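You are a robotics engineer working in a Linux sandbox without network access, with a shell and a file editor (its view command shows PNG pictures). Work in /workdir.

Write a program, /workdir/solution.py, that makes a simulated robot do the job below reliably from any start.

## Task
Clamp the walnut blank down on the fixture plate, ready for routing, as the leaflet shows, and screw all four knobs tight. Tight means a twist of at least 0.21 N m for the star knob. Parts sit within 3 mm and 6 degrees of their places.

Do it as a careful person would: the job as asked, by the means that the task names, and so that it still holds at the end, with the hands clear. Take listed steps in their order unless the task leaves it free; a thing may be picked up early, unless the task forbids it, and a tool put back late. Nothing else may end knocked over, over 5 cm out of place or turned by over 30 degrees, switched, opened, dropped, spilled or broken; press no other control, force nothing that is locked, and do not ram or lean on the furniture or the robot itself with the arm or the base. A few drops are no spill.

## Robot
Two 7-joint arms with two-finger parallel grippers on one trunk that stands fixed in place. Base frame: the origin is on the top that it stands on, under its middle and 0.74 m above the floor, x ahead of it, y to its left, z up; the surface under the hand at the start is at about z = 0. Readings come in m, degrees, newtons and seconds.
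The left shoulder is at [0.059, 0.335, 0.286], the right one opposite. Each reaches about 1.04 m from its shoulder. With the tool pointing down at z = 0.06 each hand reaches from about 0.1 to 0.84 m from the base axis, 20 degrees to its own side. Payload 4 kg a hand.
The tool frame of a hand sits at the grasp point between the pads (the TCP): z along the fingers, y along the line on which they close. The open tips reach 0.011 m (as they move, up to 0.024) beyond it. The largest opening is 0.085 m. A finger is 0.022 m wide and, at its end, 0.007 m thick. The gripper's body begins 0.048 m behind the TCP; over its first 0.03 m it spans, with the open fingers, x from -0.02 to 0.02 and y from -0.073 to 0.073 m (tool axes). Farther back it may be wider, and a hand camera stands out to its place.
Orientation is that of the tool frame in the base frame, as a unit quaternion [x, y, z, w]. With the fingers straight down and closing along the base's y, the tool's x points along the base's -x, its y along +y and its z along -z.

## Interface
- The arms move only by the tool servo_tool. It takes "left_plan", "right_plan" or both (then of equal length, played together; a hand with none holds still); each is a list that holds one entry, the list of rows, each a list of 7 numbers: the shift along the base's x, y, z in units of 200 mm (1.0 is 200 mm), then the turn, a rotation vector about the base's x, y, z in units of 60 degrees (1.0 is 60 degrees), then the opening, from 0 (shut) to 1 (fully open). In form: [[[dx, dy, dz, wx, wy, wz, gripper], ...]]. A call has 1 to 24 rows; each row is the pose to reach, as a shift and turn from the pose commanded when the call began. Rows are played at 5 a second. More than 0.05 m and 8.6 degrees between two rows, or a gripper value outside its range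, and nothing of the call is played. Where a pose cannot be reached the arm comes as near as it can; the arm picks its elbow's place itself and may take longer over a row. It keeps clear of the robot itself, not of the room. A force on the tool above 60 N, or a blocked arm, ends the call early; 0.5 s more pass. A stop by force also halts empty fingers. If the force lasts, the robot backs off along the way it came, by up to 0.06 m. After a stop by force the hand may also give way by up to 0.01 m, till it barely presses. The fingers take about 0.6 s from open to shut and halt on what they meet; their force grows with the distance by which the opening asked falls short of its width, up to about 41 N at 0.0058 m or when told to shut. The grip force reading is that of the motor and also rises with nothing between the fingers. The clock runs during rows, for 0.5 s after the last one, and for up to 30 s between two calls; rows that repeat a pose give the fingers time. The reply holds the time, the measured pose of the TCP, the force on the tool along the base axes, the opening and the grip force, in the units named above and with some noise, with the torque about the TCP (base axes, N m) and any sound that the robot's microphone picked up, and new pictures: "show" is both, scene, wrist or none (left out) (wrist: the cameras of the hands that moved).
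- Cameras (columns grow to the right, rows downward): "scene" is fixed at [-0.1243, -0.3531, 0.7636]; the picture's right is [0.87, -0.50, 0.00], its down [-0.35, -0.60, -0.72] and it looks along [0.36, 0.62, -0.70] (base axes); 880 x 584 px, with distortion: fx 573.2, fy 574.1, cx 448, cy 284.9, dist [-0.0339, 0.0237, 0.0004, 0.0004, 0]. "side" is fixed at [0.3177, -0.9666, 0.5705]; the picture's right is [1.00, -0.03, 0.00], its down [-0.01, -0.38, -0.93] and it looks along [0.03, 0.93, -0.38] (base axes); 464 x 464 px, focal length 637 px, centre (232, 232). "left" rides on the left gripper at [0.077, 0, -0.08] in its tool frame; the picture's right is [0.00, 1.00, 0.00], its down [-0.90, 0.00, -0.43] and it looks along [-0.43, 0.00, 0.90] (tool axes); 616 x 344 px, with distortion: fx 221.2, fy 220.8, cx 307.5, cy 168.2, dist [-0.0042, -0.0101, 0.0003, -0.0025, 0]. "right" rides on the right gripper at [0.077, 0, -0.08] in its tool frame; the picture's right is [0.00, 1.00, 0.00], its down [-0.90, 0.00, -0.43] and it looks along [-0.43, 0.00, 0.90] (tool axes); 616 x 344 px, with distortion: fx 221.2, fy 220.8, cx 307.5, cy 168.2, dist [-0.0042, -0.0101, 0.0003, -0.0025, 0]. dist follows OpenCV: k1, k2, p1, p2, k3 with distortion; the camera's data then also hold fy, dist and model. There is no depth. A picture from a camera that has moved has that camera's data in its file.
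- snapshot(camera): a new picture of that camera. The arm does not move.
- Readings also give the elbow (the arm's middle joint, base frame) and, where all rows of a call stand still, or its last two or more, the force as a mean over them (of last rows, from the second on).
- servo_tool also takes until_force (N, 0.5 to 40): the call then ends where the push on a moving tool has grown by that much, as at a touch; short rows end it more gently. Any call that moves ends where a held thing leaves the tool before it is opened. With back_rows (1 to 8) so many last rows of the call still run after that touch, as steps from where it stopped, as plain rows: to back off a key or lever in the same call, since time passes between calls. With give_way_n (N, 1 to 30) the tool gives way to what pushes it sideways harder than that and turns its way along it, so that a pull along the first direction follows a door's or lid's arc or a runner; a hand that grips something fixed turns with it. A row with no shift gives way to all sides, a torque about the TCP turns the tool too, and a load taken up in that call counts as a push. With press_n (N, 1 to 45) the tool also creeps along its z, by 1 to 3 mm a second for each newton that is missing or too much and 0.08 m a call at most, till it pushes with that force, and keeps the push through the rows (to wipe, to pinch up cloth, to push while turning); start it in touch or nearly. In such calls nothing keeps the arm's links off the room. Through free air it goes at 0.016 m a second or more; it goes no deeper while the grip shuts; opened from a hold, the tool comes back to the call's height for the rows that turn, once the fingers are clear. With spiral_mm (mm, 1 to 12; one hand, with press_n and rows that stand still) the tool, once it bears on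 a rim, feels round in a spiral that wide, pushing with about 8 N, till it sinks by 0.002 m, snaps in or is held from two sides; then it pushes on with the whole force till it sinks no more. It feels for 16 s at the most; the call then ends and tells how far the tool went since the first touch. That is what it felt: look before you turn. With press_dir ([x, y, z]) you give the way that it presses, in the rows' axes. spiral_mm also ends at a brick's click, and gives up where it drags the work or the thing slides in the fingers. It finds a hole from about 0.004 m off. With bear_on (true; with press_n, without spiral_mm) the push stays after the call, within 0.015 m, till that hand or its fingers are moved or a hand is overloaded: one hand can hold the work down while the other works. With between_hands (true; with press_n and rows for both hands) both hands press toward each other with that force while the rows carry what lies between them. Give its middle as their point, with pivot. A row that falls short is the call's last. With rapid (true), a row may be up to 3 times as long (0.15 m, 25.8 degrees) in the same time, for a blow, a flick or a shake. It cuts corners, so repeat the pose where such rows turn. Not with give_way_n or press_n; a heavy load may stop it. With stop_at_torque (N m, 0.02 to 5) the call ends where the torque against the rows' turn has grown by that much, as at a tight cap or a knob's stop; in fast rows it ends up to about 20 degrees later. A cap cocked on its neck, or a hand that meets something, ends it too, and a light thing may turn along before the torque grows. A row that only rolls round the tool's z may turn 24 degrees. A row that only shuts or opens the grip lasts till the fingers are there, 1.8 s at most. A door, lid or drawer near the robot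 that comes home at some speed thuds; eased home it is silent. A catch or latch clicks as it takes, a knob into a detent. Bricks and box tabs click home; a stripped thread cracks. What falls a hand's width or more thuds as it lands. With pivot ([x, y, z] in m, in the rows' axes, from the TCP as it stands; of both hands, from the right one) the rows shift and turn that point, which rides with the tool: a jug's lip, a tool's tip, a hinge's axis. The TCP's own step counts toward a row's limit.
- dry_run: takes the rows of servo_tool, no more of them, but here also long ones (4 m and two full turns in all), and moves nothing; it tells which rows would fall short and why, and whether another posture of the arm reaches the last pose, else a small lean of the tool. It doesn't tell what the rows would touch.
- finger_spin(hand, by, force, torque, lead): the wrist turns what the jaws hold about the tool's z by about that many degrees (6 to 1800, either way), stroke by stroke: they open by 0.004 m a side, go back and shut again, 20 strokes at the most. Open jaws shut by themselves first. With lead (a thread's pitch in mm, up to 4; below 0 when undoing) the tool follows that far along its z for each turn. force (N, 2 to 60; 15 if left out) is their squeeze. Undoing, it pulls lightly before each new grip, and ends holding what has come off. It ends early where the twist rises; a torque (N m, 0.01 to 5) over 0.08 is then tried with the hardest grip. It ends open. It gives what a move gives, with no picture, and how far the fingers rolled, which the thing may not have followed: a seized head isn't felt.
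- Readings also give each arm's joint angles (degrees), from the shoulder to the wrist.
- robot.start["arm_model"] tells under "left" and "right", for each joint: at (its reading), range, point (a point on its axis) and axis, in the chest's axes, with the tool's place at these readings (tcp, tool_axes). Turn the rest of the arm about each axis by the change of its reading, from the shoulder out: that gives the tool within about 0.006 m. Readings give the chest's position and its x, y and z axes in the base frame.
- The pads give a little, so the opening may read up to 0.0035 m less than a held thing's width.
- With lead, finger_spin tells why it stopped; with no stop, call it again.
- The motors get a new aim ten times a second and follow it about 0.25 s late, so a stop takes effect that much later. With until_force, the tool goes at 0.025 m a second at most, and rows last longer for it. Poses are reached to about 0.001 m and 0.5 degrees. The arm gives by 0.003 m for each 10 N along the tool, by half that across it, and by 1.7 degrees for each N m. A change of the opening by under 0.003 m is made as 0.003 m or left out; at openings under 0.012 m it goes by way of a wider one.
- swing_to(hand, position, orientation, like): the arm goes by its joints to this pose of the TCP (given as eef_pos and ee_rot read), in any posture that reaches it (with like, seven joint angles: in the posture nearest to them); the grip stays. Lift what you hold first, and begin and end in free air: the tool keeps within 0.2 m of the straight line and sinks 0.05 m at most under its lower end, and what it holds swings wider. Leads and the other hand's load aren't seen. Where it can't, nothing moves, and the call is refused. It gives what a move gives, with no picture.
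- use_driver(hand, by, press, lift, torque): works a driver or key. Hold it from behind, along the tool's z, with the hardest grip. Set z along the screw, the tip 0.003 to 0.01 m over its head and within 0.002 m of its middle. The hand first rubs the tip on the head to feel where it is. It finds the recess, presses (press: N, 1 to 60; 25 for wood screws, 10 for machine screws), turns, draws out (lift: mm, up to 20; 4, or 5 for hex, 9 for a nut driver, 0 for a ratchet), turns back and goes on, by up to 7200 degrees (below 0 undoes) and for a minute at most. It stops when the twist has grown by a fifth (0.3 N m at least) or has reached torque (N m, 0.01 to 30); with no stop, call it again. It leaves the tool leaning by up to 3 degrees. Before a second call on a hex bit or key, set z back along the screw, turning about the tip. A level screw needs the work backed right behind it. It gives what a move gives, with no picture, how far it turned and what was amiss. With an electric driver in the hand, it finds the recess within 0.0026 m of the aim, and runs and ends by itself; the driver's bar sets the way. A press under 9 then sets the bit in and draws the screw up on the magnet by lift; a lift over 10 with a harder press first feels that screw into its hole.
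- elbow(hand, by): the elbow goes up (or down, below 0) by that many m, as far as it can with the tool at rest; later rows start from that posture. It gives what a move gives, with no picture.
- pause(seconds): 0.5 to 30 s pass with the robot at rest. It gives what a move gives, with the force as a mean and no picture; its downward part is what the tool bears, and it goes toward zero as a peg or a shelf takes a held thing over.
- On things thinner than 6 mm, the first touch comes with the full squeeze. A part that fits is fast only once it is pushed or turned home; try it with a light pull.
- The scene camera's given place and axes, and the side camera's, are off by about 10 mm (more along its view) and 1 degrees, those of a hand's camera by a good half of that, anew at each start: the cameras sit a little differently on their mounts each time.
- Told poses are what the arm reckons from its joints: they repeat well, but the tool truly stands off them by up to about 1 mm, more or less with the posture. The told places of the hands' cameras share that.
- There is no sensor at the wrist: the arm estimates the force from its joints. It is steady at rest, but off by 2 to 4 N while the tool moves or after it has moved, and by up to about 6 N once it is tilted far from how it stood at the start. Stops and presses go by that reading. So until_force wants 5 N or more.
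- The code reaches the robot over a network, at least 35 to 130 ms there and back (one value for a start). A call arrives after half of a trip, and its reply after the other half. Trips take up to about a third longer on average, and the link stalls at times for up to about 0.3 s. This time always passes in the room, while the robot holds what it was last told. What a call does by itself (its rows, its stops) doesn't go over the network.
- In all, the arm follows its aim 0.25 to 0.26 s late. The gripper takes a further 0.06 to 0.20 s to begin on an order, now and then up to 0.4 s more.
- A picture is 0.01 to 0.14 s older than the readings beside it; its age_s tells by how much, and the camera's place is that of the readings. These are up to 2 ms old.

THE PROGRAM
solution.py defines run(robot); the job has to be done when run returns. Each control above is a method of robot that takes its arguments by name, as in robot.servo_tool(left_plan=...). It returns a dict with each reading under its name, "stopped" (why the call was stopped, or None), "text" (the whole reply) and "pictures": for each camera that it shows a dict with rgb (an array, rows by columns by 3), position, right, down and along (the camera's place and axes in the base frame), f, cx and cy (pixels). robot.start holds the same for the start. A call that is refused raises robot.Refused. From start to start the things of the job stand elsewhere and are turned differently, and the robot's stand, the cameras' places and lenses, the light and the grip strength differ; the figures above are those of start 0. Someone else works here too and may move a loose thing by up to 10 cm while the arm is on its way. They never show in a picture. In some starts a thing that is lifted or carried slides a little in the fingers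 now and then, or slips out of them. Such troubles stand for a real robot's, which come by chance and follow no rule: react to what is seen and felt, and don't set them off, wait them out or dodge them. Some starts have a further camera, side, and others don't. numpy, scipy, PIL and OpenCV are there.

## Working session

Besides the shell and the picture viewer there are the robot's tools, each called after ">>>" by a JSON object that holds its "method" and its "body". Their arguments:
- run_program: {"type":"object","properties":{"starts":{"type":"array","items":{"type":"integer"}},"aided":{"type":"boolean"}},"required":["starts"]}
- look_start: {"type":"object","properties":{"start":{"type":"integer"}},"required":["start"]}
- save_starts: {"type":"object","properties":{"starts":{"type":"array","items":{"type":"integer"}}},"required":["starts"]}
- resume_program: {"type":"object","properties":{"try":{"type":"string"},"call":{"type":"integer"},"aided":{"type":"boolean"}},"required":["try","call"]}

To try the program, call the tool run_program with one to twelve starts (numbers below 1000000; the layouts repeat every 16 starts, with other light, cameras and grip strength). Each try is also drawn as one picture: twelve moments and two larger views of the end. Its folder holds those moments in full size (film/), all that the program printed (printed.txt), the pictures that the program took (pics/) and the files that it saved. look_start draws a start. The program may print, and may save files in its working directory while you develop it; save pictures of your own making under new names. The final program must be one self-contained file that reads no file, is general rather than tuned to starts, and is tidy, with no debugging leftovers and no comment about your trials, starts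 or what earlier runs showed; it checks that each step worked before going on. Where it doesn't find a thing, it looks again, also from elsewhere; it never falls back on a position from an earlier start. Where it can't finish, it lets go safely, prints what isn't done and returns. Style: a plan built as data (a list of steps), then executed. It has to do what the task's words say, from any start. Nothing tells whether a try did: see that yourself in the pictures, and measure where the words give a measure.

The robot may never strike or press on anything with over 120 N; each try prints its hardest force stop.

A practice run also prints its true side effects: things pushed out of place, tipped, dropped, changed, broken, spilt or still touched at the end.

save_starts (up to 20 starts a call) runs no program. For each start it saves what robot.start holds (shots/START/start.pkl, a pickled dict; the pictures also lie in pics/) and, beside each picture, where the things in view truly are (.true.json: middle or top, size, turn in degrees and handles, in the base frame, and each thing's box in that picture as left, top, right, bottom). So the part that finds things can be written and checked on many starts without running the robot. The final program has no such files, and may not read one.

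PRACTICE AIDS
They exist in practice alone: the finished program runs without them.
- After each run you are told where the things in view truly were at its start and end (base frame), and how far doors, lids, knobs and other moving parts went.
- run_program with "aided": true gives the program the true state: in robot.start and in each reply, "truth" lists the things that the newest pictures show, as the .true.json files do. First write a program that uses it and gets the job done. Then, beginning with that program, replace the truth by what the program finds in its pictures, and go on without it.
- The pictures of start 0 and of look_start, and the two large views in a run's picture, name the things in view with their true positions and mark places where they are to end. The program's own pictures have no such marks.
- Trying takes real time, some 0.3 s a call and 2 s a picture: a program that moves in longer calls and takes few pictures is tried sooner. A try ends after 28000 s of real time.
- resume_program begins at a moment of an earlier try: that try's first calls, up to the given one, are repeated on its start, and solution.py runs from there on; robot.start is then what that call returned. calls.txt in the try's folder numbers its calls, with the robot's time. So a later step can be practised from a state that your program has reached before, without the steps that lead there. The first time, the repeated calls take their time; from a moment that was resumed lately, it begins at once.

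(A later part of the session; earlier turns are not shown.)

View /workdir/v/ends1.png

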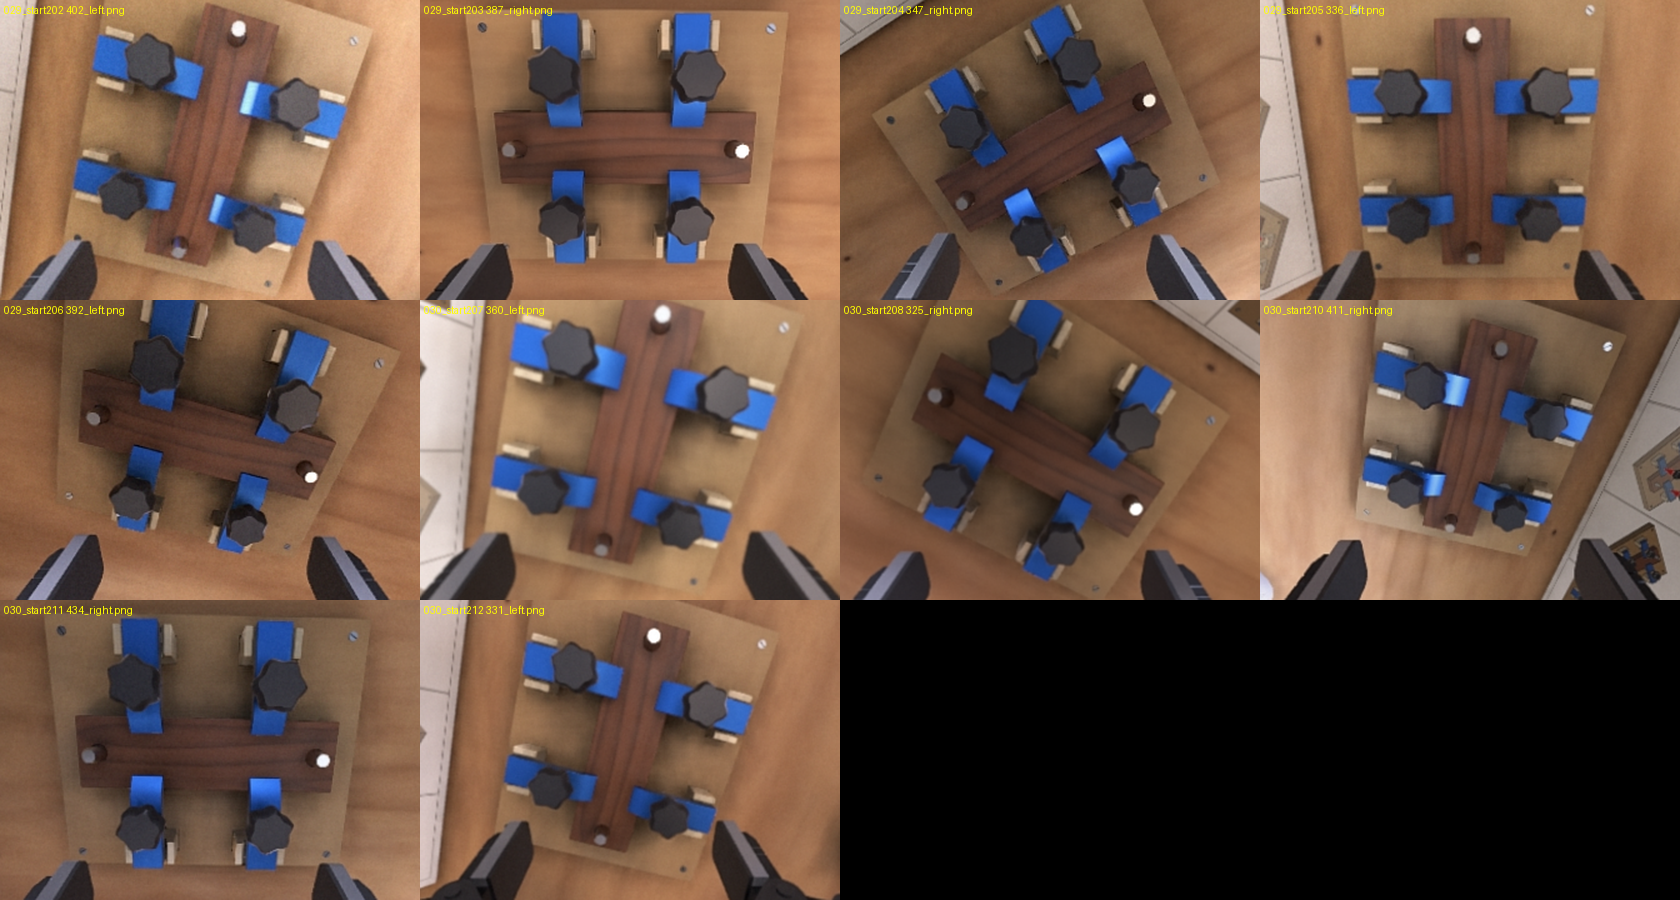

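>>> {"method": "run_program", "body": {"starts": [209,213,214,215,216,217]}}

```text
start 209: the program ran to its end; ended at 1310 s after 280 calls; force stops 0; side effects: none; picture: runs/031_start209/film.png
truly, at the start (base frame, m): locating pin middle [0.21, 0.286, 0.029], turned -90.0 degrees; locating pin middle [0.21, 0.234, 0.029], turned -90.0 degrees; walnut blank middle [0.343, 0.337, 0.01], turned 18.0 degrees; heel block middle [0.072, 0.055, 0.017], turned -160.0 degrees; strap clamp middle [0.23, -0.238, 0.006], turned -58.0 degrees; heel block middle [0.07, 0.112, 0.017], turned 33.0 degrees; strap clamp middle [0.114, -0.176, 0.006], turned 39.0 degrees; heel block middle [0.515, 0.257, 0.017], turned -157.0 degrees; strap clamp middle [0.112, -0.03, 0.006], turned 74.0 degrees; heel block middle [0.185, 0.144, 0.017], turned -87.0 degrees; strap clamp middle [0.357, -0.196, 0.006], turned -102.0 degrees; star knob middle [0.382, -0.349, 0.014], turned -79.0 degrees; star knob middle [0.201, -0.344, 0.014], turned 43.0 degrees; star knob middle [0.296, -0.342, 0.014], turned 47.0 degrees; star knob middle [0.562, -0.296, 0.014], turned 77.0 degrees; fixture leaflet middle [0.548, 0.002, 0.133], turned -88.0 degrees
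truly, at the end (base frame, m): locating pin middle [0.32, -0.114, 0.035], turned -113.0 degrees; locating pin middle [0.32, 0.054, 0.035], turned -114.0 degrees; walnut blank middle [0.32, -0.029, 0.034], turned -90.0 degrees; heel block middle [0.24, 0.015, 0.033], turned -90.0 degrees; strap clamp middle [0.374, 0.015, 0.049], turned -90.0 degrees; heel block middle [0.4, -0.075, 0.033], turned 90.0 degrees; strap clamp middle [0.266, -0.075, 0.049], turned 90.0 degrees; heel block middle [0.24, -0.075, 0.033], turned -90.0 degrees; strap clamp middle [0.266, 0.015, 0.049], turned 90.0 degrees; heel block middle [0.4, 0.015, 0.033], turned 89.0 degrees; strap clamp middle [0.374, -0.076, 0.049], turned -90.0 degrees; star knob middle [0.272, 0.015, 0.068], turned 20.0 degrees; star knob middle [0.368, 0.015, 0.068], turned 92.0 degrees; star knob middle [0.272, -0.075, 0.068], turned 82.0 degrees; star knob middle [0.368, -0.075, 0.068], turned -55.0 degrees; pale stave middle [0.213, -0.595, 0.067], turned -180.0 degrees
Trying again: the right arm cannot get to the block that way.
Trying again: the right arm cannot get to the block that way.
The blank is clamped and all four knobs are tight.

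start 213: the program ran to its end; ended at 1549 s after 363 calls; force stops 0; side effects: none; picture: runs/031_start213/film.png
truly, at the start (base frame, m): locating pin middle [0.21, 0.286, 0.029], turned -90.0 degrees; locating pin middle [0.21, 0.234, 0.029], turned -90.0 degrees; walnut blank middle [0.34, 0.172, 0.01], turned 1.0 degrees; heel block middle [0.157, 0.076, 0.017], turned -101.0 degrees; strap clamp middle [0.082, -0.003, 0.006], turned 179.0 degrees; heel block middle [0.162, 0.231, 0.017], turned 119.0 degrees; strap clamp middle [0.284, -0.21, 0.006], turned -155.0 degrees; heel block middle [0.296, 0.414, 0.017], turned 13.0 degrees; strap clamp middle [0.15, -0.083, 0.006], turned -65.0 degrees; heel block middle [0.292, 0.274, 0.017], turned 8.0 degrees; strap clamp middle [0.44, 0.029, 0.006], turned 176.0 degrees; star knob middle [0.139, -0.002, 0.014], turned 146.0 degrees; star knob middle [0.604, -0.341, 0.014], turned -113.0 degrees; star knob middle [0.544, -0.31, 0.014], turned -73.0 degrees; star knob middle [0.364, -0.332, 0.014], turned 33.0 degrees; fixture leaflet middle [0.575, -0.033, 0.133], turned -91.0 degrees
truly, at the end (base frame, m): locating pin middle [0.32, -0.114, 0.035], turned -151.0 degrees; locating pin middle [0.32, 0.054, 0.035], turned -113.0 degrees; walnut blank middle [0.32, -0.029, 0.034], turned 90.0 degrees; heel block middle [0.24, 0.015, 0.033], turned -90.0 degrees; strap clamp middle [0.374, -0.076, 0.049], turned -90.0 degrees; heel block middle [0.4, -0.075, 0.033], turned 90.0 degrees; strap clamp middle [0.374, 0.015, 0.049], turned -90.0 degrees; heel block middle [0.24, -0.075, 0.033], turned -90.0 degrees; strap clamp middle [0.267, -0.076, 0.049], turned 90.0 degrees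; heel block middle [0.4, 0.015, 0.033], turned -90.0 degrees; strap clamp middle [0.266, 0.015, 0.049], turned 90.0 degrees; star knob middle [0.368, 0.015, 0.068], turned 156.0 degrees; star knob middle [0.272, -0.075, 0.068], turned -177.0 degrees; star knob middle [0.368, -0.075, 0.068], turned -122.0 degrees; star knob middle [0.272, 0.015, 0.068], turned 140.0 degrees; pale stave middle [0.213, -0.595, 0.067], turned -180.0 degrees
Trying again: the part slipped out of the fingers.
Trying again: the block is no longer where it was.
The blank is clamped and all four knobs are tight.

start 214: the program ran to its end; ended at 1405 s after 302 calls; force stops 0; side effects: none; picture: runs/031_start214/film.png
truly, at the start (base frame, m): locating pin middle [0.21, 0.286, 0.029], turned -90.0 degrees; locating pin middle [0.21, 0.234, 0.029], turned -90.0 degrees; walnut blank middle [0.172, 0.024, 0.01], turned -88.0 degrees; heel block middle [0.44, 0.383, 0.017], turned -90.0 degrees; strap clamp middle [0.138, -0.249, 0.006], turned -124.0 degrees; heel block middle [0.234, 0.338, 0.017], turned 75.0 degrees; strap clamp middle [0.229, -0.312, 0.006], turned 1.0 degrees; heel block middle [0.308, 0.257, 0.017], turned -54.0 degrees; strap clamp middle [0.352, -0.371, 0.006], turned -22.0 degrees; heel block middle [0.34, 0.324, 0.017], turned 5.0 degrees; strap clamp middle [0.432, -0.268, 0.006], turned -169.0 degrees; star knob middle [0.177, -0.154, 0.014], turned 6.0 degrees; star knob middle [0.256, -0.2, 0.014], turned -119.0 degrees; star knob middle [0.537, -0.289, 0.014], turned 36.0 degrees; star knob middle [0.416, -0.369, 0.014], turned -2.0 degrees; fixture leaflet middle [0.565, -0.009, 0.133], turned -90.0 degrees
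truly, at the end (base frame, m): locating pin middle [0.32, -0.114, 0.035], turned -110.0 degrees; locating pin middle [0.32, 0.054, 0.035], turned -111.0 degrees; walnut blank middle [0.32, -0.031, 0.034], turned -90.0 degrees; heel block middle [0.4, 0.015, 0.033], turned -90.0 degrees; strap clamp middle [0.266, 0.015, 0.049], turned 89.0 degrees; heel block middle [0.24, -0.075, 0.033], turned -90.0 degrees; strap clamp middle [0.266, -0.075, 0.049], turned 89.0 degrees; heel block middle [0.4, -0.075, 0.033], turned -90.0 degrees; strap clamp middle [0.374, -0.075, 0.049], turned -90.0 degrees; heel block middle [0.24, 0.016, 0.033], turned 90.0 degrees; strap clamp middle [0.374, 0.015, 0.049], turned -90.0 degrees; star knob middle [0.272, -0.075, 0.068], turned 29.0 degrees; star knob middle [0.368, 0.015, 0.068], turned -24.0 degrees; star knob middle [0.272, 0.015, 0.068], turned 16.0 degrees; star knob middle [0.368, -0.075, 0.068], turned 116.0 degrees; pale stave middle [0.213, -0.595, 0.067], turned -180.0 degrees
Trying again: the blank was moved.
Trying again: the part slipped out of the fingers.
The blank is clamped and all four knobs are tight.

start 215: the program ran to its end; ended at 1334 s after 284 calls; force stops 0; side effects: none; picture: runs/031_start215/film.png
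truly, at the start (base frame, m): locating pin middle [0.21, 0.386, 0.029], turned -90.0 degrees; locating pin middle [0.21, 0.334, 0.029], turned -90.0 degrees; walnut blank middle [0.314, 0.524, 0.01], turned 144.0 degrees; heel block middle [0.44, 0.119, 0.017], turned -76.0 degrees; strap clamp middle [0.368, -0.135, 0.006], turned 110.0 degrees; heel block middle [0.409, 0.267, 0.017], turned 113.0 degrees; strap clamp middle [0.11, 0.059, 0.006], turned 55.0 degrees; heel block middle [0.365, 0.351, 0.017], turned -23.0 degrees; strap clamp middle [0.452, -0.287, 0.006], turned -28.0 degrees; heel block middle [0.256, 0.245, 0.017], turned -100.0 degrees; strap clamp middle [0.275, -0.256, 0.006], turned -171.0 degrees; star knob middle [0.286, -0.092, 0.014], turned 65.0 degrees; star knob middle [0.372, -0.23, 0.014], turned -33.0 degrees; star knob middle [0.233, -0.151, 0.014], turned -46.0 degrees; star knob middle [0.104, -0.178, 0.014], turned 97.0 degrees; fixture leaflet middle [0.57, 0.073, 0.133], turned -89.0 degrees
truly, at the end (base frame, m): locating pin middle [0.32, -0.014, 0.035], turned 0.0 degrees; locating pin middle [0.32, 0.154, 0.035], turned -91.0 degrees; walnut blank middle [0.32, 0.07, 0.034], turned 90.0 degrees; heel block middle [0.24, 0.025, 0.033], turned 90.0 degrees; strap clamp middle [0.374, 0.115, 0.049], turned -90.0 degrees; heel block middle [0.4, 0.025, 0.033], turned -90.0 degrees; strap clamp middle [0.266, 0.115, 0.049], turned 90.0 degrees; heel block middle [0.4, 0.115, 0.033], turned -90.0 degrees; strap clamp middle [0.266, 0.025, 0.049], turned 90.0 degrees; heel block middle [0.24, 0.115, 0.033], turned -90.0 degrees; strap clamp middle [0.374, 0.025, 0.049], turned -90.0 degrees; star knob middle [0.368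, 0.115, 0.068], turned 161.0 degrees; star knob middle [0.272, 0.115, 0.068], turned -42.0 degrees; star knob middle [0.368, 0.025, 0.068], turned 13.0 degrees; star knob middle [0.272, 0.025, 0.068], turned 147.0 degrees; pale stave middle [0.213, -0.495, 0.067], turned -180.0 degrees
Trying again: the part slipped out of the fingers.
The blank is clamped and all four knobs are tight.

start 216: the program ran to its end; ended at 1426 s after 317 calls; force stops 0; side effects: none; picture: runs/031_start216/film.png
truly, at the start (base frame, m): locating pin middle [0.21, 0.286, 0.029], turned -90.0 degrees; locating pin middle [0.21, 0.234, 0.029], turned -90.0 degrees; walnut blank middle [0.391, 0.299, 0.01], turned -7.0 degrees; heel block middle [0.391, 0.187, 0.017], turned 172.0 degrees; strap clamp middle [0.094, -0.124, 0.006], turned 162.0 degrees; heel block middle [0.198, 0.365, 0.017], turned 73.0 degrees; strap clamp middle [0.497, -0.258, 0.006], turned -56.0 degrees; heel block middle [0.136, 0.221, 0.017], turned -52.0 degrees; strap clamp middle [0.207, -0.18, 0.006], turned 85.0 degrees; heel block middle [0.365, 0.135, 0.017], turned -42.0 degrees; strap clamp middle [0.148, -0.266, 0.006], turned -162.0 degrees; star knob middle [0.222, -0.37, 0.014], turned 157.0 degrees; star knob middle [0.413, -0.273, 0.014], turned 9.0 degrees; star knob middle [0.241, -0.234, 0.014], turned 38.0 degrees; star knob middle [0.365, -0.341, 0.014], turned -102.0 degrees; fixture leaflet middle [0.561, 0.02, 0.133], turned -88.0 degrees
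truly, at the end (base frame, m): locating pin middle [0.32, -0.114, 0.035], turned -110.0 degrees; locating pin middle [0.32, 0.054, 0.035], turned -113.0 degrees; walnut blank middle [0.32, -0.031, 0.034], turned 90.0 degrees; heel block middle [0.4, 0.015, 0.033], turned 90.0 degrees; strap clamp middle [0.374, 0.015, 0.049], turned -89.0 degrees; heel block middle [0.24, -0.075, 0.033], turned 90.0 degrees; strap clamp middle [0.374, -0.075, 0.049], turned -90.0 degrees; heel block middle [0.24, 0.015, 0.033], turned -90.0 degrees; strap clamp middle [0.267, -0.076, 0.049], turned 90.0 degrees; heel block middle [0.4, -0.075, 0.033], turned -90.0 degrees; strap clamp middle [0.267, 0.015, 0.049], turned 90.0 degrees; star knob middle [0.368, -0.075, 0.068], turned 56.0 degrees; star knob middle [0.272, -0.075, 0.068], turned 73.0 degrees; star knob middle [0.368, 0.015, 0.068], turned 82.0 degrees; star knob middle [0.272, 0.015, 0.068], turned 11.0 degrees; pale stave middle [0.213, -0.595, 0.067], turned -180.0 degrees
Trying again: the strap was moved.
The blank is clamped and all four knobs are tight.

start 217: the program ran to its end; ended at 1431 s after 320 calls; force stops 0; side effects: none; picture: runs/031_start217/film.png
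truly, at the start (base frame, m): locating pin middle [0.21, 0.386, 0.029], turned -90.0 degrees; locating pin middle [0.21, 0.334, 0.029], turned -90.0 degrees; walnut blank middle [0.08, 0.157, 0.01], turned 169.0 degrees; heel block middle [0.329, 0.401, 0.017], turned -11.0 degrees; strap clamp middle [0.139, -0.217, 0.006], turned -68.0 degrees; heel block middle [0.395, 0.285, 0.017], turned -171.0 degrees; strap clamp middle [0.483, -0.212, 0.006], turned 24.0 degrees; heel block middle [0.364, 0.236, 0.017], turned 18.0 degrees; strap clamp middle [0.363, -0.187, 0.006], turned -42.0 degrees; heel block middle [0.48, 0.44, 0.017], turned 97.0 degrees; strap clamp middle [0.316, -0.101, 0.006], turned 106.0 degrees; star knob middle [0.175, -0.001, 0.014], turned 99.0 degrees; star knob middle [0.516, -0.304, 0.014], turned 105.0 degrees; star knob middle [0.228, -0.151, 0.014], turned 163.0 degrees; star knob middle [0.139, -0.074, 0.014], turned -44.0 degrees; fixture leaflet middle [0.584, 0.07, 0.133], turned -90.0 degrees
truly, at the end (base frame, m): locating pin middle [0.32, -0.014, 0.035], turned -45.0 degrees; locating pin middle [0.32, 0.154, 0.035], turned -90.0 degrees; walnut blank middle [0.32, 0.071, 0.034], turned 90.0 degrees; heel block middle [0.24, 0.115, 0.033], turned -90.0 degrees; strap clamp middle [0.267, 0.114, 0.049], turned 90.0 degrees; heel block middle [0.4, 0.115, 0.033], turned 90.0 degrees; strap clamp middle [0.374, 0.116, 0.049], turned -89.0 degrees; heel block middle [0.4, 0.026, 0.033], turned -90.0 degrees; strap clamp middle [0.374, 0.025, 0.049], turned -90.0 degrees; heel block middle [0.24, 0.025, 0.033], turned 90.0 degrees; strap clamp middle [0.266, 0.025, 0.049], turned 90.0 degrees; star knob middle [0.272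, 0.025, 0.068], turned 72.0 degrees; star knob middle [0.272, 0.115, 0.068], turned 80.0 degrees; star knob middle [0.368, 0.025, 0.068], turned -151.0 degrees; star knob middle [0.368, 0.115, 0.068], turned 42.0 degrees; pale stave middle [0.213, -0.495, 0.067], turned -180.0 degrees
The blank is clamped and all four knobs are tight.
```

```bash
cd /workdir && md5sum solution.py v/final1.py && cat p_torque.py | head -50 && cat mkprobe.py && grep -h "Trying again" runs/029_*/printed.txt runs/030_*/printed.txt runs/031_*/printed.txt | sort | uniq -c; echo; grep -l "slipped" runs/029_*/printed.txt runs/030_*/printed.txt runs/031_*/printed.txt | wc -l; grep -lE "was moved|no longer" runs/029_*/printed.txt runs/030_*/printed.txt runs/031_*/printed.txt | wc -l; python3 - <<'E'
import glob,os
from PIL import Image, ImageDraw
ds=sorted(glob.glob('runs/031_*'))
W,H=420,300
M=Image.new('RGB',(W*3,H*2))
for i,d in enumerate(ds):
    ps=sorted(glob.glob(d+'/pics/*.png'))
    im=Image.open(ps[-1]).convert('RGB')
    im=im.crop((140,20,476,260)).resize((W,H),Image.LANCZOS)
    ImageDraw.Draw(im).text((4,4),os.path.basename(d)+' '+os.path.basename(ps[-1]),fill=(255,255,0))
    M.paste(im,(W*(i%3),H*(i//3)))
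M.save('v/ends2.png')
E
```

```text
ec7358d1618fbc8108a0e7a41a3f16d4  solution.py
ec7358d1618fbc8108a0e7a41a3f16d4  v/final1.py

def run(robot):
    arms = Arms.__new__(Arms); arms.robot, arms.reading, arms.opening = robot, robot.start, {"left": 0.045, "right": 0.05}
    hand = "left"
    def knob():
        T = arms.tool(hand)
        return min((t for t in arms.reading["truth"] if t["name"] == "star knob"), key=lambda t: np.linalg.norm(np.array(t["centre"]) - T[:3, 3]))
    def row(deg, grip, n=2, show="none"):
        arms.call("servo_tool", left_plan=[[[0, 0, 0, 0, 0, -deg / 60, grip]] * n], show=show)
        r = arms.reading; T = arms.tool(hand)
        return "%.0f/%.2f/%s" % (np.degrees(wrap(-np.arctan2(T[1, 0], T[0, 0]) - y0)), r["left_wrist_torque"][2], knob()["yaw"]) + "".join(" " + l for l in r["text"].split("\n") if "sound" in l.lower() or "crack" in l.lower())
    T = arms.tool(hand); y0 = -np.arctan2(T[1, 0], T[0, 0])
    print("open", row(0, 0.53, show="wrist"), knob())
    print("shut", row(0, 0), row(0, 0), arms.gap(hand))
    print("on", *[row(1, 0) for _ in range(45)], arms.gap(hand))
    print("open", row(0, 0.53), row(0, 0.53), "shut", row(0, 0), arms.gap(hand))
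    print("back", *[row(-2, 0) for _ in range(45)], arms.gap(hand))
import glob,sys
s=''.join(open(f).read() for f in sorted(glob.glob('/workdir/src/[a-y]_*.py')))
s+=open(sys.argv[1]).read()
s+=open('/workdir/src/z_dev.py').read()
compile(s,'solution.py','exec');open('/workdir/solution.py','w').write(s)
      1 Trying again: the blank was moved.
      1 Trying again: the block is no longer where it was.
     10 Trying again: the part slipped out of the fingers.
      1 Trying again: the pin is no longer where it was.
      2 Trying again: the right arm cannot get to the block that way.
      2 Trying again: the strap was moved.

8
5
```

View /workdir/v/ends2.png

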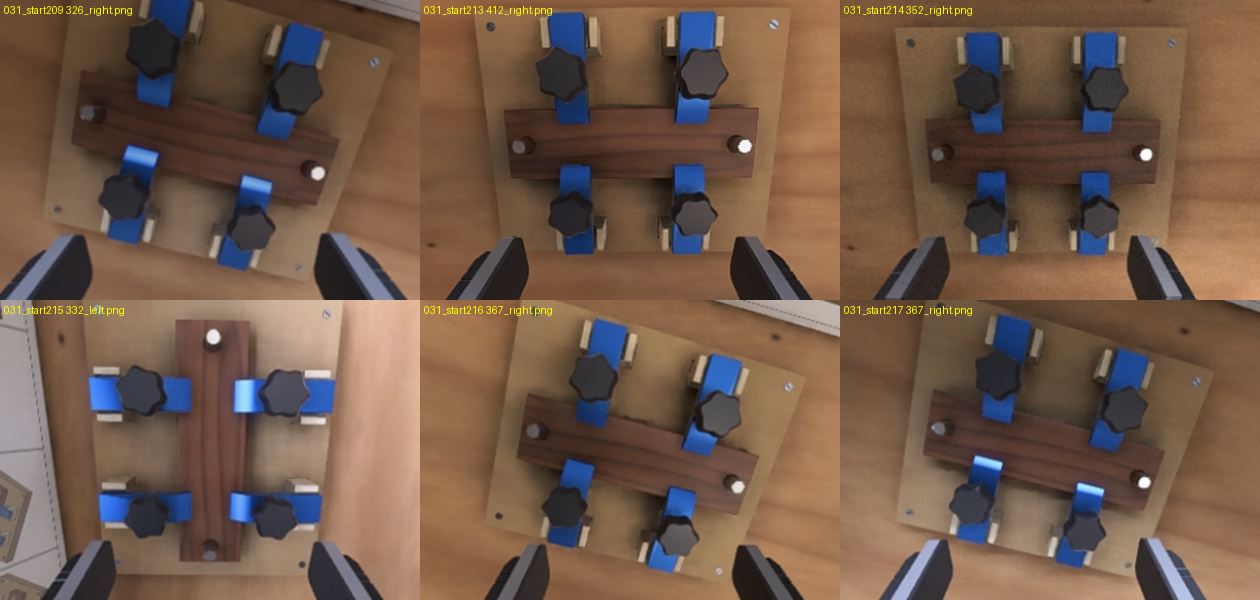

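```bash
cd /workdir && tail -3 runs/031_start217/calls.txt && cat > p_alltight.py <<'E'
import numpy as np
from scipy.spatial.transform import Rotation as R
def run(robot):
    st={"r":robot.start}
    def pos(): return np.array(st["r"]["left_eef_pos"])
    def yaw():
        m=R.from_quat(st["r"]["left_ee_rot"]).as_matrix(); return np.degrees(np.arctan2(-m[1,0],-m[0,0]))
    def go(p,y,g,step=0.02,show="none",**o):
        d=np.array(p)-pos(); w=y-yaw(); n=int(max(np.linalg.norm(d)/step,abs(w)/7))+1
        rows=[[*(d*k/n/0.2),0,0,w*k/n/60,g] for k in list(range(1,n+1))+[n]]
        st["r"]=robot.servo_tool(left_plan=[np.array(rows).tolist()],show=show,**o)
        if st["r"]["stopped"]: print("stopped",st["r"]["stopped"])
    def row(deg,g,show="none"):
        st["r"]=robot.servo_tool(left_plan=[[[0,0,0,0,0,deg/60,g]]*3],show=show)
    def knob(p): return min((t for t in st["r"]["truth"] if t["name"]=="star knob"),key=lambda t:np.linalg.norm(np.array(t["centre"])[:2]-p[:2]))
    st["r"]=robot.swing_to(hand="left",position=[0.3,0.1,0.3],orientation=[0,1,0,0])
    off=None
    for p in ([0.272,0.025],[0.272,0.115],[0.368,0.025],[0.368,0.115]):
        p=np.array(p)
        go([*p,0.15],0,0.55,show="wrist")
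        k=knob(p); gaps={}
        for o in ((0,30) if off is None else (off,)):
            y=(k["yaw"]+o+30)%60-30
            go([*p,0.11],y,0.55); go([*p,0.083],y,0.55,0.005,until_force=10); row(0,0); gaps[o]=st["r"]["left_finger_gap"]; row(0,0.55)
        off=min(gaps,key=gaps.get); y=(k["yaw"]+off+30)%60-30
        go([*p,0.083],y,0.55); t0=st["r"]["left_wrist_torque"][2]; row(0,0,"wrist"); row(0,0)
        out=[]; y0=yaw()
        for _ in range(14):
            row(-1,0); t=st["r"]["left_wrist_torque"][2]-t0
            out.append("%.0f/%.2f/%s"%(yaw()-y0,t,knob(p)["yaw"]))
            if abs(t)>0.6: break
        row(0,0.55,"wrist")
        print(p,"yaw before",k["yaw"],"after",knob(p)["yaw"],gaps,*out)
        go([*p,0.15],yaw(),0.55)
E
cp p_alltight.py solution.py
```

```text
318 1426.2 s servo_tool
319 1427.1 s servo_tool
320 1430.5 s swing_to
```

>>> {"method": "resume_program", "body": {"try": "031_start217", "call": 320, "aided": true}}

```text
start 217: the program ran to its end; ended at 1535 s after 70 calls; force stops 0; side effects: none; picture: runs/032_start217/film.png
truly, at the start (base frame, m): locating pin middle [0.21, 0.386, 0.029], turned -90.0 degrees; locating pin middle [0.21, 0.334, 0.029], turned -90.0 degrees; walnut blank middle [0.08, 0.157, 0.01], turned 169.0 degrees; heel block middle [0.329, 0.401, 0.017], turned -11.0 degrees; strap clamp middle [0.139, -0.217, 0.006], turned -68.0 degrees; heel block middle [0.395, 0.285, 0.017], turned -171.0 degrees; strap clamp middle [0.483, -0.212, 0.006], turned 24.0 degrees; heel block middle [0.364, 0.236, 0.017], turned 18.0 degrees; strap clamp middle [0.363, -0.187, 0.006], turned -42.0 degrees; heel block middle [0.48, 0.44, 0.017], turned 97.0 degrees; strap clamp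 middle [0.316, -0.101, 0.006], turned 106.0 degrees; star knob middle [0.175, -0.001, 0.014], turned 99.0 degrees; star knob middle [0.516, -0.304, 0.014], turned 105.0 degrees; star knob middle [0.228, -0.151, 0.014], turned 163.0 degrees; star knob middle [0.139, -0.074, 0.014], turned -44.0 degrees; fixture leaflet middle [0.584, 0.07, 0.133], turned -90.0 degrees
truly, at the end (base frame, m): locating pin middle [0.32, -0.014, 0.035], turned -45.0 degrees; locating pin middle [0.32, 0.154, 0.035], turned -90.0 degrees; walnut blank middle [0.32, 0.071, 0.034], turned 90.0 degrees; heel block middle [0.24, 0.115, 0.033], turned -90.0 degrees; strap clamp middle [0.267, 0.114, 0.049], turned 90.0 degrees; heel block middle [0.4, 0.115, 0.033], turned 90.0 degrees; strap clamp middle [0.374, 0.116, 0.049], turned -89.0 degrees; heel block middle [0.4, 0.026, 0.033], turned -90.0 degrees; strap clamp middle [0.374, 0.025, 0.049], turned -90.0 degrees; heel block middle [0.24, 0.025, 0.033], turned 90.0 degrees; strap clamp middle [0.266, 0.025, 0.049], turned 90.0 degrees; star knob middle [0.272, 0.025, 0.068], turned 71.0 degrees; star knob middle [0.272, 0.115, 0.068], turned 76.0 degrees; star knob middle [0.368, 0.025, 0.068], turned -154.0 degrees; star knob middle [0.368, 0.115, 0.068], turned 41.0 degrees; fixture leaflet middle [0.584, 0.07, 0.133], turned -90.0 degrees
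[0.272 0.025] yaw before 72.0 after 71.0 {0: 0.034, 30: 0.0296} -1/0.36/72.0 -1/0.22/72.0 -2/0.65/71.0
[0.272 0.115] yaw before 80.0 after 76.0 {30: 0.0296} -1/0.25/80.0 -2/0.53/80.0 -2/0.16/79.0 -4/0.54/79.0 -4/0.52/78.0 -5/0.60/77.0 -6/0.62/77.0
[0.368 0.025] yaw before -151.0 after -154.0 {30: 0.0296} -0/0.35/-151.0 -1/0.11/-151.0 -2/0.59/-151.0 -3/0.44/-152.0 -4/0.34/-152.0 -5/0.29/-153.0 -6/0.38/-153.0 -7/0.32/-154.0 -8/0.73/-154.0
[0.368 0.115] yaw before 42.0 after 41.0 {30: 0.0296} -0/0.05/42.0 -1/0.47/42.0 -2/0.29/42.0 -3/0.52/41.0 -4/0.37/41.0 -5/0.74/41.0
```

```bash
cd /workdir && cp v/final1.py solution.py && md5sum solution.py runs/029_start204/solution.py runs/030_start212/solution.py runs/031_start217/solution.py && python3 -c "import solution; print(len(solution.PLAN), 'steps')" && rm -rf __pycache__ && tail -22 solution.py
```

```text
ec7358d1618fbc8108a0e7a41a3f16d4  solution.py
ec7358d1618fbc8108a0e7a41a3f16d4  runs/029_start204/solution.py
ec7358d1618fbc8108a0e7a41a3f16d4  runs/030_start212/solution.py
ec7358d1618fbc8108a0e7a41a3f16d4  runs/031_start217/solution.py
20 steps
                    self.park(hand)


PLAN = ([("find the fixture plate", Job.find_plate, ())]
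        + [(f"survey the bench with the {hand} hand", Job.survey, (hand,)) for hand in HANDS]
        + [("find the parts", Job.find_parts, ())]
        + [(f"fit {kind} {number} of {count}", Job.assemble, (kind, number))
           for kind, count in COUNTS.items() for number in range(1, count + 1)]
        + [("check the finished work", Job.inspect, ())])


def run(robot):
    job = Job(robot)
    for number, (_, action, arguments) in enumerate(PLAN):
        try:
            action(job, *arguments)
        except Exception as trouble:    # whatever has gone wrong, the hands still have to let go
            print(f"Stopped: {trouble}. Not done: {', '.join(step[0] for step in PLAN[number:])}.")
            break
    else:
        print("The blank is clamped and all four knobs are tight.")
    job.withdraw()
```

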